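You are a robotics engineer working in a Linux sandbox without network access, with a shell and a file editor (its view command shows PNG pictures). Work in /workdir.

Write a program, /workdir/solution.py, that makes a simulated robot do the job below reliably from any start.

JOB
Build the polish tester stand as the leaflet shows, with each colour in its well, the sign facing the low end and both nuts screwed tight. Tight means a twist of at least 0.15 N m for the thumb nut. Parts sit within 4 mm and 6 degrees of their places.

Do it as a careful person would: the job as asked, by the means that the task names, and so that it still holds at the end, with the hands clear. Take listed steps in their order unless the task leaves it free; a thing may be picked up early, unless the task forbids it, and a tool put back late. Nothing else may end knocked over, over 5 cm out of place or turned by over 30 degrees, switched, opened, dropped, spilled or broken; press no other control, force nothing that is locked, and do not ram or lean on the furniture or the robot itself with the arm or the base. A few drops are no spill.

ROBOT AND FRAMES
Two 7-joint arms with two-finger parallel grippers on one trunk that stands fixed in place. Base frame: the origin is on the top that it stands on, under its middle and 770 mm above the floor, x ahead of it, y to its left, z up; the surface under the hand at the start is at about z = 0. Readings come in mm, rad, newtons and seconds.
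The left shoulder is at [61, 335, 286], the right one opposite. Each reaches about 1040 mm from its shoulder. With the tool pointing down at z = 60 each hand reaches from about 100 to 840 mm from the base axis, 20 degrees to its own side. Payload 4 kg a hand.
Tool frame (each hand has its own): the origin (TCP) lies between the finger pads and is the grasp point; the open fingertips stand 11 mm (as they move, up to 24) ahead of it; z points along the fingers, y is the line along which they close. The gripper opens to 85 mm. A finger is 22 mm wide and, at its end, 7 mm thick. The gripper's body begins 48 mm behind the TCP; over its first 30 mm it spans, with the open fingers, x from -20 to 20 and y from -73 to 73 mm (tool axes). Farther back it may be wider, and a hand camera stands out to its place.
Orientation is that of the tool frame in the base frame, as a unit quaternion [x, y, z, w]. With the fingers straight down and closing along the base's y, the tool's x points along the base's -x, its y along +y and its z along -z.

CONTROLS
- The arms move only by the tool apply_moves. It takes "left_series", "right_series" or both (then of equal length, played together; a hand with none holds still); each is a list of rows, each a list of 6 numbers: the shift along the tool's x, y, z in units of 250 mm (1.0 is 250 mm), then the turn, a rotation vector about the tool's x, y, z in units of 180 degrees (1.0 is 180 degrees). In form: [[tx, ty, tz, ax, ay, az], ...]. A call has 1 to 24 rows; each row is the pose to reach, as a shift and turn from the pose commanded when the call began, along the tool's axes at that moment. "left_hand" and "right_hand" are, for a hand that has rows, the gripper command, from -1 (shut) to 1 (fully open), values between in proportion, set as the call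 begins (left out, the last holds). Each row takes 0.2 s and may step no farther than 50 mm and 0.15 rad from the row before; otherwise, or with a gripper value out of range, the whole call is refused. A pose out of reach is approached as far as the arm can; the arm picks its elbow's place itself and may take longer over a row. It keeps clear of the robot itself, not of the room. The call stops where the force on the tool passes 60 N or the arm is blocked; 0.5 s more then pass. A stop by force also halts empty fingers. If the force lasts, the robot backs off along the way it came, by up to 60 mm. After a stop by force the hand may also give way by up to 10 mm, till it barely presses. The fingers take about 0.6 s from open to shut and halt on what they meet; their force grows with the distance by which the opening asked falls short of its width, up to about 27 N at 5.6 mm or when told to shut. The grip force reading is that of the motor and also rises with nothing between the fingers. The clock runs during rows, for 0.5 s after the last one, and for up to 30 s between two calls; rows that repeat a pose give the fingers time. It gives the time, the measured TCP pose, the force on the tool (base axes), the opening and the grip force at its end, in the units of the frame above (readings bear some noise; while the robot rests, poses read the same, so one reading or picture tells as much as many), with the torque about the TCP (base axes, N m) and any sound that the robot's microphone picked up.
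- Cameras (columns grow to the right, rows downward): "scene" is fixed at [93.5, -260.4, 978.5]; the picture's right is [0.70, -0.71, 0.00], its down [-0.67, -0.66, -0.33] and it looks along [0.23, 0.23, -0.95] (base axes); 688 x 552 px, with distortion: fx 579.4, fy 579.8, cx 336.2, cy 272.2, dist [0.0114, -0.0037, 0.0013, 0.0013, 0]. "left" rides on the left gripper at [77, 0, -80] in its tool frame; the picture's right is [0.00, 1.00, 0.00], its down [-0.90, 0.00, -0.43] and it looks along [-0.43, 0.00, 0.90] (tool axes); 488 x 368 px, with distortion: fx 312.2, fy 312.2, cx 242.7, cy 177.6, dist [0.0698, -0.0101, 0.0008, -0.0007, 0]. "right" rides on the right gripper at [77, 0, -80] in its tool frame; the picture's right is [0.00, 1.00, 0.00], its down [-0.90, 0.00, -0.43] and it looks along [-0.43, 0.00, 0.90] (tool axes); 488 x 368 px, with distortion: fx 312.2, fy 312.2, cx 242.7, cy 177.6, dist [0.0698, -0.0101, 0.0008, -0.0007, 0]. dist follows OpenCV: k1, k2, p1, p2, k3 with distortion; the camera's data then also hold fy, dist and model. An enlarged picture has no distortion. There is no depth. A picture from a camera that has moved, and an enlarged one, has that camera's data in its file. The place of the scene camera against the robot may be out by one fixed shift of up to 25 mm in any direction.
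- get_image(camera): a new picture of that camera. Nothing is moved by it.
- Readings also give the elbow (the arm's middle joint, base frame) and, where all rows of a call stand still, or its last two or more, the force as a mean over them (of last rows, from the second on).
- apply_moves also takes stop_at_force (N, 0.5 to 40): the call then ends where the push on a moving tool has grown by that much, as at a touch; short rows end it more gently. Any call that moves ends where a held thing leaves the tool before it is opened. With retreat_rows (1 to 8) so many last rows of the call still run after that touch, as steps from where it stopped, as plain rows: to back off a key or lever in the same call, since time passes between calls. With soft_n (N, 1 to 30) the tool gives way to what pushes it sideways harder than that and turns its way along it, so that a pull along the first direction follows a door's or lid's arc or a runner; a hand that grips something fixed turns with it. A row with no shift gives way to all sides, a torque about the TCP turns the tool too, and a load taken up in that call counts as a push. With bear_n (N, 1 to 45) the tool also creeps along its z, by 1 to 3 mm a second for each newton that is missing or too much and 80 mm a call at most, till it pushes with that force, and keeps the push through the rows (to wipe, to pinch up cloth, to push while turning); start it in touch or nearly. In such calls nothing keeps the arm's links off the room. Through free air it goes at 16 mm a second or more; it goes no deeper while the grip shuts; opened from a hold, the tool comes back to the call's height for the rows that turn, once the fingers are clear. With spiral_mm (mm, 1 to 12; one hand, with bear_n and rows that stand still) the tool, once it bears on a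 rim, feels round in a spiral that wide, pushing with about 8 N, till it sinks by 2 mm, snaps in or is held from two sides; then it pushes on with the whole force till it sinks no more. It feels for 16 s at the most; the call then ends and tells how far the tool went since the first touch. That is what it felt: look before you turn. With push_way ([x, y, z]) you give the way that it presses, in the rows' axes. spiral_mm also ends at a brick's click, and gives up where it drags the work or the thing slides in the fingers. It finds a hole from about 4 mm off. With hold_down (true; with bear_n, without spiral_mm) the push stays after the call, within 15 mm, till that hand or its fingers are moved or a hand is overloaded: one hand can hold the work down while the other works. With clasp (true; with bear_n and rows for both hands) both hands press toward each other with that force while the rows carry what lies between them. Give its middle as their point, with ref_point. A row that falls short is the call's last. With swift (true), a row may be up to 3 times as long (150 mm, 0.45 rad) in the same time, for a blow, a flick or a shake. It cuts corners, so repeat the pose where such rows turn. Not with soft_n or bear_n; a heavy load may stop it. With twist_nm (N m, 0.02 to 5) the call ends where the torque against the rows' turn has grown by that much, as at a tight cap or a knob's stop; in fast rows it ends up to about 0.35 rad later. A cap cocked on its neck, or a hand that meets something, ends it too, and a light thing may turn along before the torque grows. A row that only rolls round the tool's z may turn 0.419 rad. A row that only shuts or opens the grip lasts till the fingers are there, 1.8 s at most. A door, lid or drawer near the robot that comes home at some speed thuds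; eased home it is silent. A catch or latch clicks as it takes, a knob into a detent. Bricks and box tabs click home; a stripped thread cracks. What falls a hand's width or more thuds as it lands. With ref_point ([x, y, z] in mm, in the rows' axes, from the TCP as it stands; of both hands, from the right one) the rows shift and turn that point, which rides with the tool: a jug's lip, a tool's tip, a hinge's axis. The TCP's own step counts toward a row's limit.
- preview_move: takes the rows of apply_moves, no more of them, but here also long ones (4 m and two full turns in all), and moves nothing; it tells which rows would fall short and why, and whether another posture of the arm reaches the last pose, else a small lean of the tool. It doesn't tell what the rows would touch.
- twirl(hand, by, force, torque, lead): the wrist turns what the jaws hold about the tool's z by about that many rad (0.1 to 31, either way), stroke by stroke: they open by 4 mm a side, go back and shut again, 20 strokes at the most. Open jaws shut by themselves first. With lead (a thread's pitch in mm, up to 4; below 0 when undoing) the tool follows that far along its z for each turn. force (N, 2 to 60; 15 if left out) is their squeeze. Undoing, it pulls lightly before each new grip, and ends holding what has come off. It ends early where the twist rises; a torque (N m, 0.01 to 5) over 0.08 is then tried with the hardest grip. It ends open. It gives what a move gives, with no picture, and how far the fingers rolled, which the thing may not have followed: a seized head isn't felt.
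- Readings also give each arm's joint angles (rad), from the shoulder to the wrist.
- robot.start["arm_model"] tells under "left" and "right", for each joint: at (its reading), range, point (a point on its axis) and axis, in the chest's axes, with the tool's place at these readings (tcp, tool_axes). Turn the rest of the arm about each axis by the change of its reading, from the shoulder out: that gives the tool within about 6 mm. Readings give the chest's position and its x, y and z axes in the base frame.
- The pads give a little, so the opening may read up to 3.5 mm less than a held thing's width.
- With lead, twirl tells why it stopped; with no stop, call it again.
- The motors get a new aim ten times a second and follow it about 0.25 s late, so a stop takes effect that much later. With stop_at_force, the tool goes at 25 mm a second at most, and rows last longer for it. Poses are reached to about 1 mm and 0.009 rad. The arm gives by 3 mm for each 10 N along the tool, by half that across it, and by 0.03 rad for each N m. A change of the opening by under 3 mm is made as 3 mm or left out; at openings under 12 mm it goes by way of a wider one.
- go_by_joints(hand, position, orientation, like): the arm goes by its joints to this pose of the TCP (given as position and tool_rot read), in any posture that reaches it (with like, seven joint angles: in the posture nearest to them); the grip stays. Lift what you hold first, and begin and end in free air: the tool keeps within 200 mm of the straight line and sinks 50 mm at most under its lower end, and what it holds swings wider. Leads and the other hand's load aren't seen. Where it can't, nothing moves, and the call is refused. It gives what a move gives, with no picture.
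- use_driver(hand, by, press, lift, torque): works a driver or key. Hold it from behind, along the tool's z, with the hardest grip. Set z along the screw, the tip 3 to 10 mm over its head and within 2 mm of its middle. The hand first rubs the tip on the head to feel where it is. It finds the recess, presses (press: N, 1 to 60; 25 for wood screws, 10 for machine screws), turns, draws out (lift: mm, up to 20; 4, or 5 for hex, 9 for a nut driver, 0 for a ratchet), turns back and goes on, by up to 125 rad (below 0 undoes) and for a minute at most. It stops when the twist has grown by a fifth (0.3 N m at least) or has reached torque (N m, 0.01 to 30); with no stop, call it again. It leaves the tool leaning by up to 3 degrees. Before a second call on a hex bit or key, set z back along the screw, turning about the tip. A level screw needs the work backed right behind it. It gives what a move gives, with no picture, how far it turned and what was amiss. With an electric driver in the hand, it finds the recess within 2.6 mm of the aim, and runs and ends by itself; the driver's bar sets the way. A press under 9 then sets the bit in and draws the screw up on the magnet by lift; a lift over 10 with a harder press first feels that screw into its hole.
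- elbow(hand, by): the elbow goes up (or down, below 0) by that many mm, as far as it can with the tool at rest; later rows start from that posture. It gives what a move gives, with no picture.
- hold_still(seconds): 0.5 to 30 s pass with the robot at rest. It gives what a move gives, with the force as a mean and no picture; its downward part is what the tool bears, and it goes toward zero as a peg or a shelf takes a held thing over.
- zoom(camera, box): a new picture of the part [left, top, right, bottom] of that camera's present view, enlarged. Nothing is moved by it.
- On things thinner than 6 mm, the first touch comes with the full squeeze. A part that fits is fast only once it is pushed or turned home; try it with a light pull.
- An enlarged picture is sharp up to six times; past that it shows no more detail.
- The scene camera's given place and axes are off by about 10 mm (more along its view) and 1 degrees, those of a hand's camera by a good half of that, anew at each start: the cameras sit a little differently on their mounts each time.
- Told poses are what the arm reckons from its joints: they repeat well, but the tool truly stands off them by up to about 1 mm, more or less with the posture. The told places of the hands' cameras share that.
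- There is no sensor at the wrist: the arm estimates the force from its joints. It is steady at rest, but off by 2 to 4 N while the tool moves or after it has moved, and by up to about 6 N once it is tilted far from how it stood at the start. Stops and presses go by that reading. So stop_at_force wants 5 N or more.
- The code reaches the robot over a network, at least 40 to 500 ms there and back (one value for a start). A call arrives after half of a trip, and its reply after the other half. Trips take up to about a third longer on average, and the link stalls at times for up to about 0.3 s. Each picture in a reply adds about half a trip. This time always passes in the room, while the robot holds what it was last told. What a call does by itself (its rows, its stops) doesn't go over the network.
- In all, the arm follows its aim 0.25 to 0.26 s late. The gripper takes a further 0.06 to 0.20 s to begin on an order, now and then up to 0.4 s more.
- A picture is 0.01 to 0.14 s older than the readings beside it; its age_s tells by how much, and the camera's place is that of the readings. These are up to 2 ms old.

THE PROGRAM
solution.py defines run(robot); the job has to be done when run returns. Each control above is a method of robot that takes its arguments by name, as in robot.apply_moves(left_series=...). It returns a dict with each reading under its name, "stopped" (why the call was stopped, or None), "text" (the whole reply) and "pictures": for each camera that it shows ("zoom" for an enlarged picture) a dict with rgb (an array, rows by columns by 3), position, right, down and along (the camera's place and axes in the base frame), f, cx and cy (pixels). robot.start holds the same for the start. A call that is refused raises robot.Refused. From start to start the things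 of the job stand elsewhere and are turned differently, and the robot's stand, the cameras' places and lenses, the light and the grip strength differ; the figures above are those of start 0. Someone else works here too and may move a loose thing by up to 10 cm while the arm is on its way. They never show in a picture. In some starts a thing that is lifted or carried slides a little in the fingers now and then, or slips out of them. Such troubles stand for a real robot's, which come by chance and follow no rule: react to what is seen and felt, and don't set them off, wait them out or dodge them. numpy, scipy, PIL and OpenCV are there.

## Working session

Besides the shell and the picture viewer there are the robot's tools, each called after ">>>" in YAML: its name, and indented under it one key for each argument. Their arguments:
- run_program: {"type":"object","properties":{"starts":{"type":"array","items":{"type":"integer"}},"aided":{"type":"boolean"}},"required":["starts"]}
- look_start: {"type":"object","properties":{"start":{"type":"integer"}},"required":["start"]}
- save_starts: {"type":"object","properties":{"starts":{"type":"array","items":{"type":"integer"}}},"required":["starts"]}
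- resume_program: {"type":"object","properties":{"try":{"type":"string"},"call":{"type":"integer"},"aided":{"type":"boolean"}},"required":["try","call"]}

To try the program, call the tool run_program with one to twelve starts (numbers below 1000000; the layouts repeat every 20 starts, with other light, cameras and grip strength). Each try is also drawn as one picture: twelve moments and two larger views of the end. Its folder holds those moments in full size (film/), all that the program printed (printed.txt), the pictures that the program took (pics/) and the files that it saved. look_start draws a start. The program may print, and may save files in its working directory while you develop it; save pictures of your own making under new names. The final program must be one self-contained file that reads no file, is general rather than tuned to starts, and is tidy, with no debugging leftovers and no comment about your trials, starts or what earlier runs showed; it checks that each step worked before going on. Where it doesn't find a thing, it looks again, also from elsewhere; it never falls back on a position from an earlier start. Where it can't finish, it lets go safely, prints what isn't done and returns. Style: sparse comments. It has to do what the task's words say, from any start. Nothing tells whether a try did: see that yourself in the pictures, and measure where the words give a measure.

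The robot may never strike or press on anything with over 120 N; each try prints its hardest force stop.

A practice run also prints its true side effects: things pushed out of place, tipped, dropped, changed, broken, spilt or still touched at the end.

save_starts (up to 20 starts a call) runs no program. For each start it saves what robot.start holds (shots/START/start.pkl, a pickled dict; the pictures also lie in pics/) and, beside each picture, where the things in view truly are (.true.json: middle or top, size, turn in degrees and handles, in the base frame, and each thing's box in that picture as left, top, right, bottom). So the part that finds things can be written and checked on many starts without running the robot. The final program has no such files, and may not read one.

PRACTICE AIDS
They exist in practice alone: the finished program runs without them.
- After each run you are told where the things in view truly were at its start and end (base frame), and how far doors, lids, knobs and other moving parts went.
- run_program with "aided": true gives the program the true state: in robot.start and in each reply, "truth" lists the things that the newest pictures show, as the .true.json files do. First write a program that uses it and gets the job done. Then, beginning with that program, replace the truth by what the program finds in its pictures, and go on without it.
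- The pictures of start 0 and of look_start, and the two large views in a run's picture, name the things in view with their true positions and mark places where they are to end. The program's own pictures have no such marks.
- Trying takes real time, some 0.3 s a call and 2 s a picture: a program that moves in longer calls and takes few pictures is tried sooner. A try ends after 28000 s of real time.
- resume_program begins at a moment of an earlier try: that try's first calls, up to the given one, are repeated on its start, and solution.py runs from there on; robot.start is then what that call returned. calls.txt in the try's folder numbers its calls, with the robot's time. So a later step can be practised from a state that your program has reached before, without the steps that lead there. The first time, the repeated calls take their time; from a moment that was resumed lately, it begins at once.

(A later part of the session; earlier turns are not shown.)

```bash
cd /workdir && cat src/e_scene.py
```

```text
# ---------------------------------------------------------------- what stands where

COLOURS = (("red", "orange", "yellow"), ("green", "blue", "purple"))     # front and back row, left to right from the gold strip
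TABLE_LO, TABLE_HI, CELL = np.array([40.0, -640.0]), np.array([700.0, 620.0]), 10.0


def sight_base(view, like):
    """The base as one picture alone shows it near a pose, or None."""
    near = like[:2, 3]
    _, T = search([view], [Body(BASE, UPRIGHT, "brown")], heading(like) + rad(np.arange(-12, 13, 2.0)), near - 45, near + 45, count=1)[0]
    base = Body(BASE, T)
    toward = pose(base.middle, turn(swing_to(UP, unit(view.T[:3, 3] - base.middle))))
    snap([view], [base], toward, lattice((14, 1.4), (14, 1.4), (32, 4), yaw=(3, 1.5)))
    snap([view], [base], toward, lattice((3, 0.75), (3, 0.75), (9, 3), yaw=(2, 0.5)))
    fit([view], [base], [Freedom([base], base.T, 10, 2)], reaches=(2, 1))
    snap([view], [base], base.T, lattice((12, 0.6), (12, 0.6)))
    fit([view], [base], [Freedom([base], base.T, 10, 2)], reaches=(2, 1, 0.5))
    share, count = agreement([view], base)
    return base if share > 0.5 and count > 300 else None


class Scene:
    def __init__(self):
        self.base = Body(BASE, None, "brown", "base")
        self.leaflet = Body(LEAFLET, None, "white", "leaflet")
        self.boards = [Body(shape, None, "board", "board") for shape in BOARDS]
        self.parts = [Body(TRAY, None, "pink", "tray") for _ in range(2)] + [Body(SIGN, None, "black", "sign")]
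        self.parts += [Body(BOTTLE, None, c, c + " tester") for row in COLOURS for c in row]
        self.parts += [Body(SIDE, None, "white", "side") for _ in range(2)] + [Body(BRACE, None, "white", "brace")]
        self.parts += [Body(NUT, None, "gold", "nut") for _ in range(2)]
        self.stand, self.racks, self.bare = [self.base], [], None
        self.order = self.read_leaflet()

    def read_leaflet(self):
        """Gives each part its slot and the bodies that take it. Returns the parts in the order of the leaflet's steps."""
        sides, trays, testers = self.of(SIDE), self.of(TRAY), {p.colour: p for p in self.of(BOTTLE)}
        both = [(side, np.array([x, 0, 0])) for side, x in zip(sides, (-SPAN, SPAN))]
        steps = [(side, at(p[0], 0, FLOOR_Z), []) for side, p in both]
        steps += [(self.of(BRACE)[0], at(0, NOTCH_Y, FLOOR_Z + NOTCH_Z - 8.2), both)]
        steps += [(tray, at(0, y, FLOOR_Z + z), both) for tray, y, z in zip(trays, PEG_Y, STEP_Z)]
        steps += [(testers[colour], at(x, y, FLOOR_Z + z + WELL_Z), [(tray, np.zeros(3))])
                  for row, tray, y, z in zip(COLOURS, trays, PEG_Y, STEP_Z) for colour, x in zip(row, WELLS)]
        steps += [(self.of(SIGN)[0], at(0, POST_Y, FLOOR_Z + POST_Z), both)]
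        steps += [(nut, at(p[0], POST_Y, FLOOR_Z + POST_Z + 8), [(side, np.zeros(3))]) for nut, (side, p) in zip(self.of(NUT), both)]
        for part, slot, mates in steps:
            part.slot, part.mates = slot, mates
        return [step[0] for step in steps]

    def todo(self):
        return [part for part in self.order if part not in self.stand]

    @property
    def centre(self):
        """The middle of the space that the stand takes."""
        return np.r_[(300, 0) if self.base.T is None else self.base.T[:2, 3], 105]

    def of(self, shape):
        return [p for p in self.parts if p.shape is shape]

    def known(self, *but):
        """The things above board height whose places are known."""
        return [b for b in [self.base, self.leaflet, *self.parts] if b.T is not None and b not in but]

    def fixtures(self):
        """What the hands must keep away from at any height: the robot's posts and whatever borders the work place."""
        out = [Body(MAST, UPRIGHT), Body(SHOULDER_POST, at(60, 330)), Body(SHOULDER_POST, at(60, -330))]
        y = self.centre[1] + np.array([-365, 365])
        if all(b.T is not None for b in self.boards):
            y = np.concatenate([b.points[:, 1] for b in self.boards])
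        out += [Body(CLUTTER, at(y=y.max())), Body(CLUTTER, at(y=y.min()) @ rz(np.pi))]
        out += [Body(SHELF, at(y=y.max() + 600)), Body(SHELF, at(y=y.min() - 485))]
        if self.leaflet.T is not None:
            top = place(self.leaflet.T, (0, 320, 0))
            out += [self.leaflet, Body(WALL, at(top[0] + 10, top[1]) @ rz(-QUARTER))]
        return out

    def obstacles(self, *but):
        return self.known(self.leaflet, *but) + self.racks + [b for b in self.boards if b.T is not None] + self.fixtures()

    def ground(self, p):
        """The height of the top under point p."""
        on_board = any(b.T is not None and b.shape.distance(place(inv(b.T), [p[0], p[1], 4])) < 3 for b in self.boards)
        return BOARD_Z if on_board else 0.0

    def is_resting(self, body):
        """Whether a body lies flat on the table or a board, in one of its usual ways."""
        usual = any(abs(abs(body.T[2, :3]) @ abs(rest[2, :3]) - 1) < (0.02 if body.shape is SIDE else 0.004) for rest in RESTS[body.shape])
        return usual and body.heights[0] < BOARD_Z + 4

    # ---- loose things

    def settle(self, body, views, others):
        """Fits a body that lies about where it is thought to. Returns how well its edges agree."""
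        level, slack = body.T[2, 2] > 0.95 and self.is_resting(body), 6 + body.shape.radius / 6
        if body.shape is SIDE and level:
            snap(views, [body], body.T, lattice((7, 1), (7, 1.4), pitch=(10, 1), yaw=(2, 2)), others)
            freedom = body.T, (4, 4, 0.7), (0.5, 3, 3)
        else:
            spin = (0, 1) if abs(body.T[2, 2]) > 0.95 and body.shape in ROUND else (min(12, 450 / body.shape.radius), 70 / body.shape.radius)
            snap(views, [body], body.frame, lattice((slack, 1), (slack, 1), yaw=spin), others)
            freedom = body.frame, (4, 4, 0.7 if level else 2.5), (1.5, 1.5, 4) if level else 5
        fit(views, [body], [Freedom([body], *freedom)], others, (2, 1, 0.5))
        if body.shape not in ROUND:
            snap(views, [body], body.T, lattice(**{"y" if body.shape is SIDE else "x": (slack, 0.4)}), others)
            fit(views, [body], [Freedom([body], body.frame, 0.5, 0.3)], others, (1, 0.5))
        share, count = agreement(views, body, others)
        return share * count / (count + 10)

    def locate(self, body, views, lo=TABLE_LO, hi=TABLE_HI):
        """Looks for a body between lo and hi and sets its pose if it is there."""
        shape, found, sure = body.shape, [], 0.33
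        others = self.known(body, self.leaflet)
        hiding = self.known(body) if body.colour == "white" else [b for b in others if b is not self.base]
        for k, rest in enumerate([UPRIGHT] if shape is NUT else RESTS[shape]):
            T = resting(shape, rest)
            trial = Body(shape, at(z=BOARD_Z / 2) @ T, body.colour)
            found += [(score * (0.85 if k else 1), motion @ T)
                      for score, motion in search(views, [trial], headings_for(shape, T), lo, hi, hiding, count=3)]
        found = sorted((f for f in found if self.is_possible(place(f[1], shape.middle))), key=lambda f: -f[0])
        for score, T in found[:5]:
            if score > max(0.7 * found[0][0], 0.15):
                trial = Body(shape, at(z=self.ground(place(T, shape.middle))) @ T)
                if shape in (TRAY, SIGN, BRACE):
                    snap(views, [trial], trial.T, lattice((50, 1.5), (5, 1.2), (5, 1.2) if abs(T[2, 2]) < 0.5 else (0, 1)), others)
                merit = np.sqrt(score * self.settle(trial, views, others))
                if merit > sure:
                    body.T, sure = trial.T, merit

    def is_possible(self, p):
        """Whether a loose thing can have its middle at p: not behind the leaflet, nor inside the base or a fixture."""
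        if self.leaflet.T is not None:
            x, _, z = place(inv(self.leaflet.T), p)
            if z < 5 and abs(x) < 260:
                return False
        return all(b.gap_to([p]) > 0 for b in [self.base, *self.fixtures()])

    def rediscover(self, part, views, near):
        """Finds a part that may lie in any way near a point, on or against other things, from pictures taken all round it."""
        others, part.T, sure = self.known(part, self.leaflet), None, 0.42
        self.locate(part, views, near[:2] - 150, near[:2] + 150)
        poses = [] if part.T is None else [part.T]
        part.T = None
        if np.linalg.norm((self.seat(part)[:3, 3] - near)[:2]) < 120:
            poses.append(self.seat(part))
        for T in poses + guess_poses(views, part, self.known(part) + self.racks, near):
            trial = Body(part.shape, T, part.colour)
            for reach in (8, 3):
                snap(views, [trial], trial.frame, lattice(*[(reach, reach / 6)] * 3), others)
                fit(views, [trial], [Freedom([trial], trial.frame, 4, 6)], others, (reach / 2, reach / 3, 1, 0.7))
            shown = [presence(view, trial, others) for view in views]
            merit = likeness(views, trial, others, 0.8) * min(1, 0.5 + 2 * np.mean([p for p in shown if p is not None] or [0]))
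            if merit > sure and self.is_possible(trial.middle):
                part.T, sure = trial.T, merit + 0.03

    def study(self, part, views):
        """Tries the ways in which a part may rest where it was seen. The last picture is a close one. Returns how well it agrees."""
        shape, others, eye = part.shape, self.known(part, self.leaflet), views[0].T[:3, 3]
        if not self.is_resting(part):
            fit(views, [part], [Freedom([part], part.frame, 2, 2)], others, (2.5, 1.5, 0.8, 0.5))
            return agreement(views[-1:], part, others, 0.8)[0]
        poses = [part.T]
        if shape is NUT:
            poses += [at(*part.middle[:2]) @ rz(a) @ resting(NUT, rest) for rest in RESTS[NUT]
                      for a in (rad(np.arange(0, 360, 20)) if abs(rest[2, 2]) < 0.5 else [0])]
        trials = []
        for T in poses:
            trial = Body(shape, T)
            for level in (0, BOARD_Z):
                ray = part.middle - eye
                height = trial.middle[2] - trial.heights[0] + level
                shifted = Body(shape, at(*(eye + ray * (height - eye[2]) / ray[2] - trial.middle)) @ T)
                odd = level != self.ground(shifted.middle)
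                trials.append((self.settle(shifted, views, others) * (0.85 if odd else 1), shifted))
        best = max(trials, key=lambda t: t[0])[1]
        fit(views[-1:], [best], [Freedom([best], best.frame, (2, 2, 0.2), (0.3, 0.3, 2))], others, (1.5, 0.8, 0.5))
        part.T = best.T
        return agreement(views[-1:], best, others)[0]

    def refit(self, part, views, frame):
        """Fits a part that may have slid and turned in the x-z plane of a frame. Returns how well its edges agree."""
        others, best, found = self.known(part, self.leaflet), 0, part.T
        for pitch in (None, 0, -5, 5, -10, 10, -16, 16, -24, 24):
            trial = Body(part.shape, moved(frame, [0, 0, 0, 0, rad(pitch or 0), 0]) @ part.T)
            if pitch is not None:
                snap(views, [trial], frame, lattice(x=(22, 1), z=(34, 1), pitch=(4, min(2.0, 50 / part.shape.radius))), others)
            fit(views, [trial], [Freedom([trial], frame, (2, 0.7, 2), (0.5, 1.5, 0.5))], others, (1.5, 1, 0.6, 0.5))
            slide = np.linalg.norm(place(trial.T @ inv(part.T), frame[:3, 3]) - frame[:3, 3])
            share = likeness(views, trial, others) - (0 if pitch is None else 0.03 + 0.002 * abs(pitch)) - 0.003 * slide
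            if share > max(best, 0.3):
                best, found = share, trial.T
            if best > 0.66 and pitch is not None:
                break
        part.T = found
        return best

    def locate_group(self, members, views, headings, lo=TABLE_LO, hi=TABLE_HI):
        """Looks for bodies that stand in a fixed way to each other, given as (body, pose in the group). Tells if they were found."""
        others, sure = self.known(*(b for b, _ in members)), 0.25
        group = [Body(b.shape, T, b.colour) for b, T in members]
        for score, motion in search(views, group, headings, lo, hi, others, 5.0, 3):
            trial = [Body(b.shape, motion @ b.T) for b in group]
            snap(views, trial, trial[0].frame, lattice((14, 1.4), (14, 1.4), yaw=(3, 0.75)), others)
            fit(views, trial, [Freedom(trial, trial[0].frame, (4, 4, 0.7), (0.2, 0.2, 3))], others, (2, 1))
            merit = np.sqrt(max(score, 0) * np.mean([agreement(views, b, others + trial, 1.0)[0] for b in trial]))
            if merit > sure:
                sure = merit
                for (body, _), found in zip(members, trial):
                    body.T = found.T
        return sure > 0.25

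    def find_all(self, views):
        """Finds whatever has no place yet."""
        if self.leaflet.T is None:
            self.locate_group([(self.leaflet, resting(LEAFLET, rx(rad(55))))], views, rad(np.arange(-120, -59, 2.0)), (500, -400), (850, 400))
        for board, shape, places in zip(self.boards, (BRACE, SIDE), ([(0, 34)], [(40, 40), (95, 40)])):
            racked = [(part, at(*xy, BOARD_Z)) for part, xy in zip(self.of(shape), places)]
            if board.T is None and self.locate_group([(board, UPRIGHT), *racked], views, rad(np.arange(0, 360, 4.0))):
                self.racks += [Body(RACKS[shape], board.T @ T) for _, T in racked]
        for part in self.parts:
            if part.T is None:
                self.locate(part, views)

    def update(self, view, held=None):
        """Looks again for each loose part in view that isn't where it was."""
        for part in self.parts:
            if part.T is not None and part not in (held, *self.stand):
                shown = presence(view, part, self.known(part, self.leaflet))
                if shown is not None and shown < 0.12:
                    part.forget()
        for part in self.parts:
            if part.T is None and part.last is not None:
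                self.locate(part, [view], part.last[:2] - 140, part.last[:2] + 140)

    def map_table(self, views):
        """Notes how far each cell of the table is from anything that the pictures don't show as bare wood."""
        evidence = Evidence(views, TABLE_LO, TABLE_HI, CELL, self.known())
        bare = evidence.level("wood", 0) + evidence.level("board", 0) > 0.6
        self.bare = CELL * cv2.distanceTransform(np.pad(bare.astype(np.uint8), 1), cv2.DIST_L2, 3)[1:-1, 1:-1]

    def spots_for(self, part):
        """Poses in which a part could be left on a free piece of a board or of the table, the best first."""
        P = np.dstack([TABLE_LO + CELL * np.indices(self.bare.shape)[::-1].transpose(1, 2, 0), 0 * self.bare])
        gaps = lambda bodies, z: np.min([b.shape.distance(carry(inv(b.T), P + z * UP)) for b in bodies if b.T is not None] + [0 * self.bare + 70], 0)
        things, off_board = self.known(part) + self.racks + self.fixtures(), gaps(self.boards, BOARD_Z / 2)
        room, spots = np.minimum(gaps(things, 14), gaps(things, 45)), []
        levels = {BOARD_Z: np.where(off_board < -3, room, 0), 0.0: np.min([room, off_board + 15, self.bare - 10], 0)}
        for rest in STANCES[part.shape]:
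            turns = [0] if part.shape in ROUND and rest is UPRIGHT else rad(np.arange(0, 360, 30))
            for T in [rz(a) @ resting(part.shape, rest) for a in turns]:
                outline = cv2.convexHull(np.rint(carry(T, part.shape.edges[:, 0])[:, :2] / CELL + 12).astype(np.int32))
                footprint = cv2.fillConvexPoly(np.zeros((25, 25), np.uint8), outline, 1)
                fits = np.array([cv2.erode(level.astype(np.float32), footprint, borderValue=0) for level in levels.values()])
                merit = np.where(fits.max(0) > 20, fits.max(0) - 0.08 * np.linalg.norm(P - self.base.middle, axis=2), -np.inf)
                for _ in range(3 if len(turns) > 1 else 7):
                    cell = np.unravel_index(merit.argmax(), merit.shape)
                    if np.isfinite(merit[cell]):
                        spots.append((merit[cell] + 100 * (rest is UPRIGHT), at(*P[cell][:2], list(levels)[fits[:, cell[0], cell[1]].argmax()]) @ T))
                    merit[np.linalg.norm(P - P[cell], axis=2) < 130] = -np.inf
        return [T for _, T in sorted(spots, key=lambda spot: -spot[0])]

    # ---- the stand

    def set_stand(self):
        """Sets the base level on the table and each fitted part in its slot."""
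        T = at(*self.base.T[:2, 3]) @ rz(heading(self.base.T))
        for body in self.stand:
            body.T = T @ body.slot

    def fit_stand(self, views, slack):
        """Fits the stand, each part of it with a little play. Returns how well the edges agree, or None if few are in view."""
        others = self.known(self.leaflet, *self.stand)
        self.set_stand()
        snap(views, self.stand, self.base.frame, lattice((slack, slack / 10), (slack, slack / 10), yaw=(slack / 3, slack / 12)), others)
        play = [Freedom([b], b.T, (0.4, 0.4, 0.15), (0.1, 0.5 if b.shape is SIDE else 0.1, 0.2)) for b in self.stand[1:]]
        fit(views, self.stand, [Freedom(self.stand, self.base.frame, (3, 3, 0.8), (0.15, 0.15, 1.5)), *play], others, (2, 1, 0.6, 0.5))
        return self.stand_agreement(views, 80)

    def stand_agreement(self, views, least):
        shares, counts = np.array([agreement(views, b, self.known(self.leaflet)) for b in self.stand]).T
        return shares @ counts / counts.sum() if counts.sum() > least else None

    def line_up(self, view):
        """Corrects the pose of a far camera by how the stand lies in its picture. Tells if the picture is fit for use."""
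        others, trial = self.known(self.leaflet, *self.stand), [Body(b.shape, b.T) for b in self.stand]
        toward = pose(self.base.middle + 60 * UP, view.T[:3, :3])
        snap([view], trial, toward, lattice((9, 0.6), (9, 0.6)), others)
        view.T = self.base.T @ inv(trial[0].T) @ view.T
        fit([view], self.stand, [Freedom([view], toward, 2, 0.15)], others, (1.5, 1, 0.7))
        return (self.stand_agreement([view], 15) or 0) > 0.35

    def follow_stand(self, view):
        """Finds the stand again in a wide picture, also if it has been moved. Tells if that worked."""
        before = self.base.T
        for _ in range(2):
            shown = self.fit_stand([view], 9.0)
            colour = presence(view, self.base, self.known(self.leaflet, *self.stand))
            if shown is not None and shown > (0.42 if colour is None or colour > 0.2 else 0.6):
                return True
            near, headings = before[:2, 3], heading(before) + rad(np.arange(-60, 61, 3.0))
            self.locate_group([(b, b.slot) for b in self.stand], [view], headings, near - 140, near + 140)
        self.base.T = before
        self.set_stand()
        return False

    def seat(self, part):
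        """Where a part belongs, going by the bodies that take it."""
        T = self.base.T @ part.slot
        offsets = [place(inv(T) @ mate.T @ inv(mate.slot) @ part.slot, p) - p for mate, p in part.mates if mate in self.stand]
        if not offsets:
            return T
        swing = (offsets[-1][1] - offsets[0][1]) / (2 * SPAN)
        return T @ at(*np.mean(offsets, 0)[:2]) @ rz(swing)

    def is_home(self, part):
        """Whether a part sits in its place. A nut may still be high on its stud; once turned, it would lift the stand with it."""
        if part.T is None:
            return False
        D = np.abs(part.points - carry(nearest_twin(part.shape, self.seat(part), part.T), part.shape.edges[:, 0])).max(0)
        return all(D < (40 if part.threaded else (3.5, 3.5, 12 if part.shape is NUT else 3.5)))

    def is_loose(self, part):
        return part.T is not None and part not in self.stand and not self.is_home(part)

    def is_in_the_way(self, part):
        """Whether a part lies loose on the stand."""
        return self.is_loose(part) and (np.abs(carry(inv(self.base.T), part.points)[:, :2]) < (95, 78)).all(1).any()

    def is_pinned(self, part):
        """Whether a part fitted later holds this one down."""
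        return any(b.gap_to(part.points + 4 * UP) < -1 for b in self.order[self.order.index(part) + 1:] if self.is_home(b))

    def neighbour(self, part):
        """The loose part nearest to one, if it is close enough to keep a hand from it."""
        gaps = {p: p.gap_to(part.points) for p in self.parts if p is not part and self.is_loose(p)}
        return min((p for p in gaps if gaps[p] < 50), key=gaps.get, default=None)

    def verify(self, part, views):
        """Counts a part to the stand if the pictures show it in its place. If they don't, it is loose or lost. Tells which."""
        seat = part.T = self.seat(part)
        others, seated = self.known(part, self.leaflet), Body(part.shape, seat)
        fit(views, [seated], [Freedom([seated], seated.frame, 0.4, 0.15)], others, (1.5, 1, 0.6, 0.5))
        share = self.refit(part, views, part.frame @ pose(R=seat[:3, :3]) @ rz(QUARTER * (part.shape is SIDE)))
        if likeness(views, seated, others) > share - 0.06:
            part.T = seated.T
        shown = [p for p in (presence(view, part, others) for view in views) if p is not None]
        coloured = max(shown or [1]) > 0.1 or (share > 0.6 and part.shape is not BOTTLE)
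        fitted = share > 0.35 and coloured and self.is_home(part) and part.T[2, 3] < seat[2, 3] + 3
        self.stand = [b for b in self.stand if b is not part] + [part] * bool(fitted)
        if fitted:
            part.T = seat
        elif share < 0.5 or not coloured:
            part.forget()
        return fitted
```

```bash
cd /workdir && sed -n 1,330p src/h_job.py
```

```text
# ---------------------------------------------------------------- getting about

GLANCES = np.array([rz(roll) @ DOWN @ ry(pitch) @ rx(lean) for roll in rad(np.arange(0, 360, 15))
                    for pitch in rad(np.arange(-3, 4) * 12.7) for lean in rad(np.arange(-3, 4) * 12.7)])
SIDESTEPS = np.concatenate([np.zeros((1, 3))] + [r * ring(12) for r in range(8, 100, 8)])
DETOURS = sorted({(*np.rint(r * d[:2]), z) for d in ring(8) for r in (0, 40, 90, 150, 230) for z in (0, 70, 160)}, key=np.linalg.norm)
POSTS = np.array([far * unit(d + rise * UP) for d in ring(24)[1:11] for far, rise in ((430, 0.62), (530, 0.62), (640, 0.62), (680, 1.0))])


class Unfinished(Exception):
    """The job can't go on."""


class Mover:
    def __init__(self, robot):
        self.robot, self.scene, self.setbacks = robot, Scene(), 0
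        self.arms = [Arm(robot, hand) for hand in HANDS]
        self.arms[0].other, self.arms[1].other = self.arms[::-1]

    def whim(self, *size):
        """Random costs that grow with the setbacks in a row, so that a way that fails isn't chosen again and again."""
        return np.random.default_rng(self.setbacks).random(size) * 0.4 * np.clip(self.setbacks - 1, 0, 4)

    def nearer(self, p):
        """The arm on whose side a point lies."""
        return self.arms[int(p[1] + 300 * np.diff(self.whim(2))[0] < 0)]

    def ceiling(self, arm):
        """The height above which a hand may travel."""
        return 32 + max([FLOOR_Z + STUD_Z] + [b.heights[1] for b in self.scene.known(self.scene.leaflet, arm.held)])

    def leeway(self, arm, poses):
        """How much more than it must a hand, with its load, keeps from the fixtures at these poses."""
        fixtures = self.scene.fixtures()
        load = clearance(carry(np.array(poses) @ arm.grasp, arm.held.shape.skin), 12, fixtures) if arm.held else 60
        return min(room_for(arm, poses, 85.0, 0.0, fixtures), load) - 18

    def eased(self, arm, T, shifts):
        """Pose T with the first of these shifts that brings it within reach and into open air."""
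        poses = np.repeat(T[None], len(shifts), 0)
        poses[:, :3, 3] += shifts
        slack = arm.solve(poses)[1]
        return next((P for P in poses[slack > min(0.02, slack.max() - 0.01)] if self.leeway(arm, [P]) > 0), T)

    def column(self, arm, T):
        """The way up from pose T to above everything, as straight as the arm's reach allows."""
        rise = self.ceiling(arm) - arm.lowest(T)
        path, steps = [T], int(np.ceil(max(rise - 8, 0) / 45))
        for _ in range(steps):
            path.append(self.eased(arm, at(z=rise / steps) @ path[-1], SIDESTEPS))
        return path

    def aloft(self, arm, T):
        return self.column(arm, T)[-1]

    def route(self, arm, start, goal):
        """The paths up, across above everything, and down. The way across bends round fixtures and, if it can, the other arm."""
        up, down = self.column(arm, start), self.column(arm, goal)[::-1]
        direct = np.array(arm.sweep(up[-1], down[0]))
        direct[1:-1, 2, 3] += np.maximum(0, self.ceiling(arm) - arm.lowest(direct[1:-1]))
        bulge = np.minimum(1, 2 * np.sin(np.linspace(0, np.pi, len(direct))))
        margins = lambda P: np.array([self.leeway(arm, P), 400 * arm.solve(P)[1].min() - 8, arm.spacing(P) - 25])
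        needed, least = np.minimum(0, margins(direct[[0, -1]]) - 3), np.inf
        for shift in DETOURS:
            path = direct.copy()
            path[:, :3, 3] += np.outer(bulge, shift)
            cost = np.maximum(0, needed - margins(path)) @ (10, 10, 1) + np.linalg.norm(shift) / 20
            if cost < least:
                least, across = cost, list(path[1:])
            if least <= np.linalg.norm(shift) / 20:
                break
        return up, across, down

    def follow(self, arm, route, gap):
        up, across, down = route
        if arm.is_cramped:
            if len(up) > 1:
                arm.go(up)
            arm.straighten()
            up, across, down = self.route(arm, arm.T, down[-1])
        arm.watching = False
        arm.go(up, across, down, gap=gap, brisk=len(up) == len(down) == 1)

    def travel(self, arm, goal, gap=None):
        """Takes a hand to a pose. The other arm gets out of the way first."""
        route = self.route(arm, arm.T, goal)
        if arm.spacing(sum(route, []), self.column(arm.other, arm.other.T)) < 15 + 25 * min(self.setbacks, 3):
            self.park(arm.other, sum(route, []))
            route = self.route(arm, arm.T, goal)
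        self.follow(arm, route, gap)

    def vantage(self, arm, target, distance, along=None, twist=None, aim=-0.2, tries=None):
        """A pose from which the camera has the target in view, looking along a direction if one is given, or None."""
        eye = arm.camera @ arm.mount
        poses, rays = GLANCES.copy(), GLANCES[:, :3, :3] @ eye[:3, :3] @ unit([0, aim, 1])
        poses[:, :3, 3] = target - distance * rays - poses[:, :3, :3] @ eye[:3, 3]
        farther = np.maximum(0, self.ceiling(arm) - arm.lowest(poses)) / np.maximum(-rays[:, 2], 0.1)
        poses[:, :3, 3] -= farther[:, None] * rays
        joints, slack = arm.solve(poses)
        cost = farther / 400 + 0.3 * np.abs(joints[:, 6] - (arm.joints[6] if twist is None else twist)) + 0.03 / (np.abs(slack) + 0.01)
        cost += np.maximum(0, 330 - np.linalg.norm((poses[:, :3, 3] - arm.other.shoulder)[:, :2], axis=1)) / 120 + self.whim(len(poses))
        cost += 1.5 * np.arccos(np.clip(-poses[:, 2, 2], -1, 1)) if along is None else 4 * np.linalg.norm(rays - unit(along), axis=1)
        ranked = poses[[k for k in np.argsort(cost) if slack[k] > 0.04]]
        return next((T for T in ranked[:tries] if self.leeway(arm, [T]) > 0), None)

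    def behold(self, arm, target, distance, points=None, **wishes):
        """Goes to where a target can be seen from and takes a picture."""
        T = self.vantage(arm, np.asarray(target, float), distance, **wishes)
        if T is None:
            raise Setback("there is nowhere to look at it from")
        self.travel(arm, T)
        return arm.look(points, 30.0)

    def merit_as_watcher(self, arm, T, path, axis):
        """How well an arm at pose T keeps clear of the other one's path, sees the end of it, and looks along a level axis."""
        eye, spot = place(T @ arm.camera, (0, 0, 0)), place(path[-1], (0, 0, 30)) + 30 * ring(6)
        hidden = [b.shape.hides(carry(inv(b.T), spot), place(inv(b.T), eye), 10) for b in arm.links(T)[:2] + arm.other.links(path[-1])]
        facing = 0.75 if axis is None else min(0.75, abs(unit((self.scene.centre - eye)[:2]) @ axis[:2]))
        return min(arm.spacing([T], path), 50) / 30 + facing - np.any(hidden, 0).mean()

    def park(self, arm, path, axis=None, insist=True):
        """Takes an arm to a post at its own side, with its camera on the stand. The other arm goes first if it bars the way."""
        posts = []
        for offset, whim in zip(POSTS * (1, arm.side, 1), self.whim(len(POSTS))):
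            T = self.vantage(arm, self.scene.centre, np.linalg.norm(offset), -offset, twist=0, aim=0.35, tries=20)
            if T is not None:
                effort = np.linalg.norm(offset) + 0.3 * abs(offset[0]) + 0.2 * apart(arm.T, T)[0] + max(0, 200 - T[0, 3])
                posts.append((self.merit_as_watcher(arm, T, [arm.other.T, *path], axis) - effort / 2000 - whim / 2, T))
        if not posts:
            raise Setback(f"there is nowhere for the {arm.hand} arm to wait")
        post = max(posts, key=lambda post: post[0])[1]
        route = self.route(arm, arm.T, post)
        if insist and arm.spacing(route[1]) < min(0, arm.spacing(route[0])):
            self.park(arm.other, sum(route, []), insist=False)
            route = self.route(arm, arm.T, post)
        self.follow(arm, route, None if arm.held or len(route[0]) > 1 else 85)
        arm.straighten()
        arm.watching, arm.axis = not arm.held, axis

    def post_watcher(self, arm, path, axis):
        """Has the other arm watch the stand, along a level axis if one is given, while this one follows a path to its work."""
        other = arm.other
        tried = axis is None or (other.axis is not None and abs(other.axis @ axis) > 0.95)
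        if not other.watching or self.merit_as_watcher(other, other.T, path, None if tried else axis) < 2.1:
            self.park(other, path, axis)

    def withdraw(self):
        """Backs the hands off from whatever they are close to."""
        for arm in self.arms:
            if arm.lowest(arm.T) < self.ceiling(arm) - 20:
                with suppress(Setback):
                    arm.go(at(z=25) @ arm.T if arm.held else arm.T @ at(z=-25))


# ---------------------------------------------------------------- looking for things

class Looker(Mover):
    def survey(self):
        scene = self.scene
        wide = [self.behold(arm, (310, 265 * arm.side - 35, 0), 540, along=-UP, twist=0, aim=0) for arm in self.arms[::-1]]
        for _ in range(3):
            scene.base.T = search(wide, [Body(BASE, UPRIGHT, "brown")], headings_for(BASE, UPRIGHT), (100, -300), (520, 300), count=1)[0][1]
            x, y, _ = scene.base.middle
            close = []
            for arm in self.arms:
                wide.append(self.behold(arm, (330, y + 260 * arm.side - 30, 0), 540, along=-UP, twist=arm.side * QUARTER, aim=0))
                for twist in arm.side * np.array([QUARTER, 0, -QUARTER]):
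                    close.append(self.behold(arm, (x, y, FLOOR_Z), 335, scene.base.points, along=-UP, twist=twist, aim=-0.05))
            wide.append(self.behold(arm, (x + 170, y - 40, 0), 520, along=(0.25, 0.1, -1), twist=0, aim=0))
            if self.calibrate(wide, close):
                break
        else:
            raise Unfinished("the base or its gold strip wasn't found")
        scene.find_all(wide)
        for y in (-330, 330, 0):
            if any(b.T is None for b in [scene.leaflet, *scene.boards, *scene.parts]):
                arm = self.nearer(np.array([400, y, 0]))
                wide.append(self.behold(arm, (340, y, 0), 560, along=-UP, twist=-arm.side * QUARTER, aim=0))
                scene.find_all(wide)
        scene.map_table(wide)

    def calibrate(self, wide, close):
        """Finds how the cameras sit on the hands, and which way the base faces. Tells if that worked."""
        base, pairs = self.scene.base, []
        for view in close:
            seen = sight_base(view, base.T)
            pairs += [(view, base, *pair[2:]) for pair in pair_edges([view], [seen], [], 0.5)] if seen else []
        if any(sum(pair[0].arm is arm for pair in pairs) < 2 for arm in self.arms):
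            return False
        groups = [[v for v in wide + close if v.arm is arm] for arm in self.arms]
        mounts = [Freedom(views, [v.told for v in views], (4, 4, 10), 0.4) for views in groups]
        freedoms = [*mounts, Freedom([base], base.T, (20, 20, 0.3), (0.05, 0.05, 5)), *(Freedom([v], v.told, 0.4, 0.08) for v in wide + close)]
        for trust in (100, 10, 1):
            adjust(pairs, freedoms, trust=trust)
        fit(wide + close, [base], freedoms, reaches=(3, 2, 1, 0.6))
        for arm, mount in zip(self.arms, mounts):
            arm.mount = pose(mount.moved[:3], turn(mount.moved[3:])) @ arm.mount
        for view in wide + close:
            view.T = view.told @ view.arm.mount
        front, back = (np.mean([gold_strip(v, base.T @ rz(a)) for v in close]) for a in (0, np.pi))
        base.T = base.T @ rz(np.pi * (back > front))
        return agreement(close, base, within=1.0)[0] > 0.45 and abs(front - back) > 0.04

    def circle(self, target, distance):
        """Pictures of a place from above and from three sides."""
        arm = self.nearer(target)
        rays = [-UP] + [0.7 * d - UP for d in ring(3) * (-1, arm.side, 1)]
        return [self.behold(arm, target, distance, along=ray, aim=-0.1) for ray in rays]

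    def seek(self, part, fallen=False):
        """Looks for a part round where it was last, lying in any way, then all over the table."""
        scene, (x, y, _) = self.scene, self.scene.base.middle
        if part.last is not None:
            target = np.r_[np.clip(part.last[:2], (130, -540), (560, 540)), 30]
            if not fallen and self.setbacks < 2:
                scene.locate(part, [self.behold(self.nearer(target), target, 420, aim=-0.1)], target[:2] - 150, target[:2] + 150)
            if part.T is None:
                scene.rediscover(part, self.circle(target, 400), target)
        for target in (x, y, 0), (310, y - 290, 0), (310, y + 270, 0), (200, 0, 0), (500, y - 250, 0), (500, y + 250, 0):
            if part.T is None:
                arm = self.nearer(np.array(target))
                scene.locate(part, [self.behold(arm, target, 500, along=(0, s / 5, -1), twist=s * QUARTER, aim=-0.1) for s in (arm.side, -arm.side)])
                if part.T is not None:
                    target = part.middle
                    scene.rediscover(part, self.circle(target, 360), target)
        if part.T is None:
            raise Setback("it wasn't found")

    def find_stand(self, arm):
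        for twist in (None, -arm.side * QUARTER, arm.side * QUARTER):
            if self.scene.follow_stand(self.behold(arm, self.scene.base.middle, 480, twist=twist)):
                return
        raise Setback("the stand isn't where it was")

    def read_sign(self, sign):
        """Looks at the sign's faces till it has seen the lettering, and turns its frame to suit."""
        faces = [sign.T, sign.T @ rz(np.pi)]
        for k in 2 * sorted((0, 1), key=lambda k: faces[k][0, 1] + 3 * faces[k][2, 1]):
            arm = self.nearer(sign.middle)
            view = self.behold(arm, sign.middle, 330, sign.points, along=0.6 * faces[k][:3, 1] - UP, aim=-0.05)
            trial = Body(SIGN, faces[k])
            if self.scene.settle(trial, [view], self.scene.known(sign, self.scene.leaflet)) < 0.3:
                sign.forget()
                raise Setback("it isn't where it was")
            if place(inv(trial.T), view.T[:3, 3])[1] < -40 and lettering(view, trial.T) > 35:
                sign.T = trial.T
                return
        raise Setback("its lettering wasn't seen")

    def both_views(self, arm, points):
        """Close pictures of some points at the stand from the working hand and the watching one. The stand is fitted to them."""
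        own = arm.look(points, 25.0)
        shown = self.scene.fit_stand([own], 4.0)
        if shown is not None and shown < 0.3:
            raise Setback("the stand doesn't look as expected")
        far = arm.other.look(points, 35.0)
        arm.other.watching = self.scene.line_up(far)
        return [own, far] if arm.other.watching else [own]

    def inspect(self):
        """Looks the stand over from all sides. Parts that don't sit as they should no longer count as fitted."""
        scene = self.scene
        views = self.circle(scene.base.middle + 60 * UP, 440)
        if not scene.follow_stand(views[0]):
            self.find_stand(views[0].arm)
        views = [view for view in views if scene.line_up(view)] or views
        for part in scene.order[::-1]:
            if part in scene.stand and not scene.is_pinned(part) and not scene.verify(part, views):
                print(f"{part.name}: it doesn't sit in its place")


# ---------------------------------------------------------------- the job

# How far above its seat a part meets what takes it.
ENTRY = {SIDE: 14.0, BRACE: 36.0, TRAY: 14.0, BOTTLE: 12.0, SIGN: 19.0, NUT: 11.0}
# How a side enters its slot, one end first: shift across and along, height of that end over the rim, slant in degrees.
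LEAD_IN = [(0, 2.5, 3, 2), (0, 2.5, -0.5, 2), (0, 2.5, -2.5, 2)] + [(x, 2.5, -2.5, 2) for x in (2, 4, 2, 0, -2, -4, -2, 0, 1.5, 0)]
LEAD_IN += [(0, 0, -2.5, 2), (0, -1.5, -2.5, 2), (0, -1.5, -4.5, 2), (0, -1.5, -7, 2), (0, -1, -7, 1), (0, 0, -7, 0)]
STROKE, TIGHT = rad(110), 0.3


def shortfall(part, seat):
    """How far the higher end of a part is above its seat."""
    return (part.points - carry(seat, part.shape.edges[:, 0]))[:, 2].max()


def watch_axis(part, tool):
    """The direction from which a long part's slide between the fingers shows."""
    return None if part.shape in ROUND else unit(tool[:3, 1] * (1, 1, 0))


class Job(Looker):
    fallen = hemmed = None

    # ---- taking and leaving

    def choose(self, part, final):
        """The next pick and place for a part: on its way to its seat, or else just out of the way."""
        scene, shape = self.scene, part.shape
        allowed = (lambda G: G[:, 2, 2] < -0.999) if shape is NUT and final else None
        way = lambda goals, spots: plan(self.arms, shape, part.T, goals, spots, scene.obstacles(part), self.whim, allowed)
        if final:
            leg = way([scene.seat(part)], []) or way([scene.seat(part)], scene.spots_for(part))
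        else:
            leg = way(scene.spots_for(part), [])
        if leg is None:
            self.hemmed = part
            raise Setback("there is no way to take it")
        leg.final &= final
        return leg

    def take(self, part, final=True):
        scene, shape = self.scene, part.shape
        if shape is SIGN and final:
            self.read_sign(part)
        leg = self.choose(part, final)
        arm, before = leg.arm, part.T
        far = self.behold(arm, part.middle, 330, twist=arm.solve(leg.start @ leg.G)[0][6])
        scene.update(far)
        if part.T is None or scene.settle(part, [far], scene.known(part, scene.leaflet)) < 0.2:
            part.T = before
            part.forget()
            raise Setback("it isn't where it was")
        if np.linalg.norm(part.middle - place(before, shape.middle)) > 25:
            raise Setback("it has been moved")
        leg = self.choose(part, final)
        arm, gap = leg.arm, opening(leg.width)
        if leg.final:
```

```bash
cd /workdir && sed -n 330,600p src/h_job.py
```

```text
        if leg.final:
            self.post_watcher(arm, sum(self.route(arm, leg.start @ leg.G, leg.end @ leg.G), []), watch_axis(part, leg.end @ leg.G))
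        self.travel(arm, leg.start @ leg.G @ at(z=-BACK), gap)
        if scene.study(part, [far, arm.look(part.points)]) < 0.35:
            part.forget()
            raise Setback("it doesn't look as expected")
        if scene.is_home(part):
            return
        T = nearest_twin(shape, part.T, leg.start)
        tool = T @ leg.G
        if apart(T, leg.start)[1] > 0.25 or room_for(arm, stations(tool), gap, leg.width, scene.obstacles(part)) < 0:
            raise Setback("it lies otherwise than it seemed")
        arm.go(tool @ at(z=-BACK * 0.75))
        if arm.feel(tool, 9.0) and apart(arm.T, tool)[0] > 3:
            raise Setback("the fingers met something")
        arm.grip(0)
        if abs(arm.gap - leg.width) > 4:
            arm.grip(gap)
            part.forget()
            raise Setback("the fingers didn't shut on it")
        arm.held, arm.grasp, arm.leg, part.threaded = part, inv(leg.G), leg, False
        arm.go(at(z=30) @ arm.T)

    def fit_load(self, arm, views):
        """Finds how the held part sits between the fingers, where it may have slid. Returns how well its edges agree."""
        share = self.scene.refit(arm.held, views, arm.T @ at(z=6))
        arm.grasp = inv(arm.T) @ arm.held.T
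        return share

    def can_leave(self, arm, T):
        """Whether the arm can set its load down at pose T and get away."""
        tool = T @ inv(arm.grasp)
        poses, width = stations(tool), arm.leg.width
        return arm.solve(poses[:3])[1].min() > -0.03 and room_for(arm, poses, opening(width), width, self.scene.obstacles(arm.held)) > -0.5

    def release(self, arm):
        arm.held = None
        arm.grip(opening(arm.leg.width))
        arm.go(arm.T @ at(z=-BACK))

    def put_down(self, arm):
        """Leaves the held part on a free spot."""
        scene, part = self.scene, arm.held
        spots = [] if arm.leg.final or arm.leg.end is None else [arm.leg.end]
        spots += [twin for T in scene.spots_for(part) for twin in twins(part.shape, T)]
        T = next((T for T in spots if self.can_leave(arm, T)), None)
        if T is None:
            raise Unfinished(f"there is nowhere to put the {part.name} down")
        arm.leg.final, arm.leg.end = False, None
        self.travel(arm, self.aloft(arm, T @ inv(arm.grasp)))
        scene.update(arm.look(), part)
        if not self.can_leave(arm, T) or min(b.gap_to(carry(T, part.shape.skin)) for b in scene.known(part)) < 5:
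            raise Setback("the spot isn't free")
        self.travel(arm, at(z=25) @ T @ inv(arm.grasp))
        self.fit_load(arm, [arm.look(part.points)])
        arm.go(at(z=20) @ T @ inv(arm.grasp))
        arm.feel(at(z=-5) @ T @ inv(arm.grasp), 6.0, 1.5)
        if part.T[2, 3] - T[2, 3] > 17:
            raise Setback("it met something on its way down")
        self.release(arm)
        part.T = T
        if scene.settle(part, [arm.look(part.points, 25.0)], scene.known(part, scene.leaflet)) < 0.3:
            part.forget()

    # ---- fitting parts

    def aim(self, arm):
        """Measures the held part against the stand. Tells if the pictures leave no doubt."""
        part = arm.held
        views = self.both_views(arm, np.r_[part.points, carry(self.scene.seat(part), part.shape.edges[:, 0])])
        share = self.fit_load(arm, views)
        if share < 0.3:
            raise Setback("it doesn't look as expected between the fingers")
        return share > 0.5

    def lower(self, arm, seat, entry, depth):
        """Brings the held part down to within some depth of its seat, working it in wherever it meets a rim."""
        part, tool, (across, along) = arm.held, seat @ inv(arm.grasp), self.scene.base.T[:3, :2].T
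        if part.shape is SIDE:
            path = [seat @ at(x, y - 67, entry + z) @ rx(rad(a)) @ at(y=67) @ inv(arm.grasp) for x, y, z, a in LEAD_IN]
            if arm.feel(path[0], 10.0):
                return
            arm.play(path[1:], stop_at_force=12)
        elif arm.feel(at(z=entry + 4) @ tool, 10.0):
            return
        for _ in range(5):
            arm.feel(at(z=-3) @ tool, 7.0, 2.0)
            short, sweeps = shortfall(part, seat), [3 * along, 3.5 * across]
            if part.shape is BRACE:
                sweeps = [2.5 * along, 4 * along] if short > 18 else [4 * across, 6 * across]
            if short < depth or part.shape is SIDE or not arm.wiggle(sweeps):
                break
            tool = at(*((arm.T @ arm.grasp)[:2, 3] - seat[:2, 3])) @ seat @ inv(arm.grasp)

    def insert(self, arm):
        scene, part, leg = self.scene, arm.held, arm.leg
        entry = ENTRY[part.shape] + 20 * (part.shape is TRAY and part.slot[1, 3] < 0)
        depth = 7.5 if part.shape is NUT else 3.0
        seat = lambda: nearest_twin(part.shape, scene.seat(part), leg.end)
        above = lambda z: at(z=z) @ seat() @ inv(arm.grasp)
        self.travel(arm, self.aloft(arm, above(entry)))
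        view = arm.look()
        if not scene.follow_stand(view):
            self.find_stand(arm)
        scene.update(view, part)
        self.post_watcher(arm, self.column(arm, above(0))[::-1], watch_axis(part, above(0)))
        self.travel(arm, above(entry + 36))
        sure = self.aim(arm) and np.dot(apart(arm.T, above(entry + 36)), (1, 150)) < 5
        for attempt in range(5):
            if not self.can_leave(arm, seat()):
                break
            if attempt or not sure:
                clear = entry + 9 - part.heights[0] + seat()[2, 3]
                if clear > 2:
                    arm.go(at(z=clear) @ arm.T)
                arm.feel(above(entry + 9), 10.0)
                self.aim(arm)
            self.lower(arm, seat(), entry, depth)
            if shortfall(part, seat()) < depth + 3:
                self.aim(arm)
                if shortfall(part, seat()) < depth:
                    return
        arm.go(at(z=entry + 9) @ arm.T)
        leg.final, leg.end = False, None
        raise Setback("it doesn't go in from this grip")

    def screw(self, nut):
        """Turns a nut that sits on its stud, in strokes that keep clear of the sign, till it is tight. Returns the arm that did it."""
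        scene, width = self.scene, HOLDS[NUT][0][2]
        gap, hold = width + 9, at(z=8 + fingertip(width)) @ DOWN
        arc = lambda G: np.array([scene.seat(nut) @ G @ rz(a) for a in np.linspace(-STROKE / 2, STROKE / 2, 6)])
        ease = lambda arm, G: (min(arm.solve(arc(G))[1].min(), 0.25) - 0.1 * arm.watching
                               + min(room_for(arm, arc(G), gap, width, scene.obstacles(nut)), 2) / 10)
        arm, G = max(((arm, hold @ rz(a)) for arm in self.arms for a in (0, np.pi)), key=lambda way: ease(*way))
        self.post_watcher(arm, self.column(arm, arc(G)[0])[::-1], None)
        for bout in range(6):
            self.travel(arm, arc(G)[0] @ at(z=-BACK), gap)
            views = self.both_views(arm, np.r_[nut.points, nut.points - 40 * UP])
            if not nut.threaded and scene.refit(nut, views, nut.T) < 0.3:
                nut.forget()
            if not scene.is_home(nut):
                raise Setback("it isn't on its stud")
            poses = arc(G)
            arm.go(poses[0] @ at(z=-20))
            if arm.feel(poses[0], 9.0):
                raise Setback("the fingers met something")
            for _ in range(7):
                arm.grip(0)
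                if abs(arm.gap - width) > 4:
                    arm.grip(gap)
                    nut.forget()
                    raise Setback("the fingers didn't shut on it")
                nut.threaded = True
                if arm.play(list(poses[1:]), twist_nm=0.28):
                    arm.roll(poses[1], gap)
                    if arm.tighten(TIGHT if bout < 4 else 0.2):
                        arm.go(arm.T @ at(z=-BACK))
                        nut.T = scene.seat(nut)
                        return arm
                arm.roll(poses[0], gap)
        raise Setback("it doesn't get tight")

    def confirm(self, part, arm):
        """Checks in close pictures that a part sits in its place, and counts it to the stand."""
        scene = self.scene
        if arm is None:
            arm = self.nearer(part.middle)
            self.behold(arm, part.middle, 300)
            self.post_watcher(arm, [arm.T], watch_axis(part, part.T @ rz(QUARTER * (part.shape is SIDE))))
        if not scene.verify(part, self.both_views(arm, part.points)):
            raise Setback("it doesn't sit in its place")
        self.setbacks = 0

    def advance(self, part):
        """Takes the next step toward having a part fitted."""
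        scene = self.scene
        arm = next((arm for arm in self.arms if arm.held), None)
        if arm and arm.held is part and arm.leg.final:
            self.insert(arm)
            self.release(arm)
        elif arm:
            return self.put_down(arm)
        elif self.fallen:
            fallen, self.fallen = self.fallen, None
            near = np.linalg.norm((fallen.last - scene.base.middle)[:2]) < 230
            with suppress(Setback):
                self.seek(fallen, True)
            return self.inspect() if near else None
        elif self.hemmed:
            hemmed, self.hemmed = self.hemmed, None
            neighbour = scene.neighbour(hemmed) if self.setbacks % 2 == 0 else None
            return self.take(neighbour, final=False) if neighbour else hemmed.forget()
        elif part.T is None:
            return self.seek(part)
        elif scene.is_home(part):
            self.find_stand(self.nearer(scene.base.middle))
            part.T = scene.seat(part)
        else:
            stray = next((p for p in scene.parts if p is not part and scene.is_in_the_way(p)), None)
            return self.take(stray or part, final=stray is None)
        self.confirm(part, self.screw(part) if part.shape is NUT else arm)

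    def build(self):
        tries = Counter()
        while not self.attempt("survey", tries, self.survey):
            pass
        for _ in range(3):
            while todo := self.scene.todo():
                self.attempt(todo[0], tries, self.advance, todo[0])
            while not self.attempt("inspection", tries, self.inspect):
                pass
            if not self.scene.todo():
                return
        raise Unfinished("the stand doesn't pass its inspection")

    def attempt(self, what, tries, step, *arguments):
        """Runs a step and tells if it went through."""
        name = getattr(what, "name", what)
        tries[what] += 1
        if tries[what] > (30 if isinstance(what, Body) else 4):
            raise Unfinished(f"too many attempts for the {name}")
        try:
            step(*arguments)
            return True
        except (Setback, self.robot.Refused) as why:
            print(f"{name}: {why}")
            self.fallen, self.setbacks = getattr(why, "part", self.fallen), self.setbacks + 1
            self.withdraw()
            return False

    def finish(self):
        """Lets go of whatever is still held and takes the hands clear."""
        for arm in self.arms:
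            for _ in range(3):
                with suppress(Setback, Unfinished, self.robot.Refused):
                    if arm.held:
                        self.put_down(arm)
            with suppress(Setback, self.robot.Refused):
                if arm.held:
                    arm.feel(at(z=-arm.held.heights[0]) @ arm.T, 6.0, 20.0)
                    self.release(arm)
        for arm in self.arms:
            with suppress(Setback, self.robot.Refused):
                arm.go(self.column(arm, arm.T), gap=None if arm.held else opening(min(arm.gap, 71)))


def run(robot):
    job = Job(robot)
    try:
        job.build()
    except Unfinished as why:
        print(f"Stopped: {why}. Not fitted: {', '.join(part.name for part in job.scene.todo()) or 'nothing that was seen'}.")
    job.finish()
```

```bash
cd /workdir && cat tmp/t74.py tmp/caps.py; grep -n "def presence" -A22 src/d_find.py
```

```text
exec(open('dev.py').read())
def unB(b):return Body(globals()[b[0]] if isinstance(b[0],str) else Shape(b[0][1]),*b[1:])
def unV(d):
    v=View(dict(f=d['f'],cx=d['centre'][0],cy=d['centre'][1],rgb=cv2.imdecode(d['rgb'],1),position=d['told'][:3,3],right=d['told'][:3,0],down=d['told'][:3,1],along=d['told'][:3,2]),np.eye(4),[unB(b) for b in d['blinds']])
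    v.T=d['T'];v.wood=d['wood'];return v
class S(Scene):
    def known(s,*but):return s.others
def caps(pat,kind):
    for f in sorted(glob.glob('runs/%s/caps.pkl'%pat)):
        for c in pickle.load(open(f,'rb')):
            if c['kind']==kind:c['run']=f[5:-9];yield c
def err(p,T):
    return np.linalg.norm(p.points-carry(nearest_twin(p.shape,T,p.T),p.shape.edges[:,0]),axis=1).max()
if __name__=='__main__':
    half=int(sys.argv[2]);sc=S();stats={};k=0;t0=time.time()
    for c in caps(sys.argv[1],'load'):
        k+=1
        if k%int(os.environ.get('m',2))!=half or c['r']<.5:continue
        rng=np.random.default_rng(k);views=[unV(v) for v in c['views']];sc.others=[unB(b) for b in c['others']];p=unB(c['part']);truth=p.T;F=c['frame']
        down=F[:3,:3].T@-UP;slide=down*(1,0,1)*rng.uniform(0,27)+rng.normal(size=3)*(2,0,1)
        pitch=rng.normal()*rad(7)*(rng.random()<.5)
        p.T=inv(moved(F,np.r_[slide,0,pitch,0]))@truth
        r=sc.refit(p,views,F);e=err(p,truth);key=(c['part'][0],len(views));stats.setdefault(key,[]).append(e<2.5)
        if e>2.5:print(c['run'],c['n'],key,'slide',slide.round(),'pitch %.0f'%np.degrees(pitch),'was %.2f now %.2f err %.1f'%(c['r'],r,e))
    print({k:(sum(v),len(v)) for k,v in sorted(stats.items())},time.time()-t0)
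# caps.py DIR : saves the inputs of refit/study calls
import sys,os
os.environ['old']='1';sys.argv=sys.argv[:2];__name__='x'
exec(open('replay.py').read())
CAP=[]
class Last(dict):
    def __setitem__(s,k,v):s.clear();dict.__setitem__(s,k,v)
VIEWS=Last()
NAMES={id(v):k for k,v in list(globals().items()) if isinstance(v,Shape)}
def sh(s):
    if id(s) in NAMES:return NAMES[id(s)]
    return ('boxes',s.boxes)
def B(b):return (sh(b.shape),b.T,b.colour,b.name)
def V(v):return dict(rgb=cv2.imencode('.png',v.rgb)[1],f=v.f,centre=v.centre,T=v.T,told=v.told,blinds=[B(b) for b in v.blinds],wood=v.wood)
def pre(s,p,v,f):return p.T
def cap(c,r,s,p,v,f):
    a=[a for a in Dev.job.arms if a.held is p]
    CAP.append(dict(kind='load' if a else 'verify',n=Dev.n,part=B(p),T0=c,frame=f,views=[V(w) for w in v],others=[B(b) for b in s.known(p,s.leaflet)],r=r))
spy(Scene,'refit',pre,cap)
def pre2(s,p,v):return p.T
def cap2(c,r,s,p,v):CAP.append(dict(kind='study',n=Dev.n,part=B(p),T0=c,views=[V(w) for w in v],others=[B(b) for b in s.known(p,s.leaflet)],r=r,boards=[b.T for b in s.boards]))
spy(Scene,'study',pre2,cap2)
play()
pickle.dump(CAP,open(d+'/caps.pkl','wb'));print(d,len(CAP),Dev.n)
151:def presence(view, body, others):
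152-    """How much of its colour a body shows where it is thought to be. None if too little of it is in view."""
153-    colour, P = patches_of(body)[0]
154-    seen = view.sees(P, others, border=8)
155-    return float(sample(odds_of(view)[colour], view.project(P[seen])).mean()) if seen.mean() > 0.45 else None
156-
157-
158-def guess_poses(views, part, known, near, count=4):
159-    """Poses, of any turn, in which a part fills the space near a point where the pictures show its colour and no known body does."""
160-    cell, shape, rng = 4.0, part.shape, np.random.default_rng(0)
161-    lo, size = np.r_[near[:2] - 180, -2 * cell], np.array([91, 91, 56])
162-    P = lo + cell * np.indices(size).reshape(3, -1).T
163-    solid = P[:, 2] < -1
164-    for body in known:
165-        close = np.linalg.norm(P - body.middle, axis=1) < body.shape.radius
166-        solid[close] |= body.shape.distance(carry(inv(body.T), P[close])) < -1.5
167-    patches, spaces = patches_of(Body(shape, UPRIGHT, part.colour)), []
168-    seen = [view.sees(P, [b for b in known if b.colour]) for view in views]
169-    for colour, _ in patches:
170-        votes = np.zeros(len(P), np.float32)
171-        for view, shown in zip(views, seen):
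172-            vote = (np.minimum(2 * odds_of(view)[colour], 1) - 0.5) * clear_of(view, [b for b in known if b.colour == colour])
173-            votes[shown] += sample(vote, view.project(P[shown]))
```

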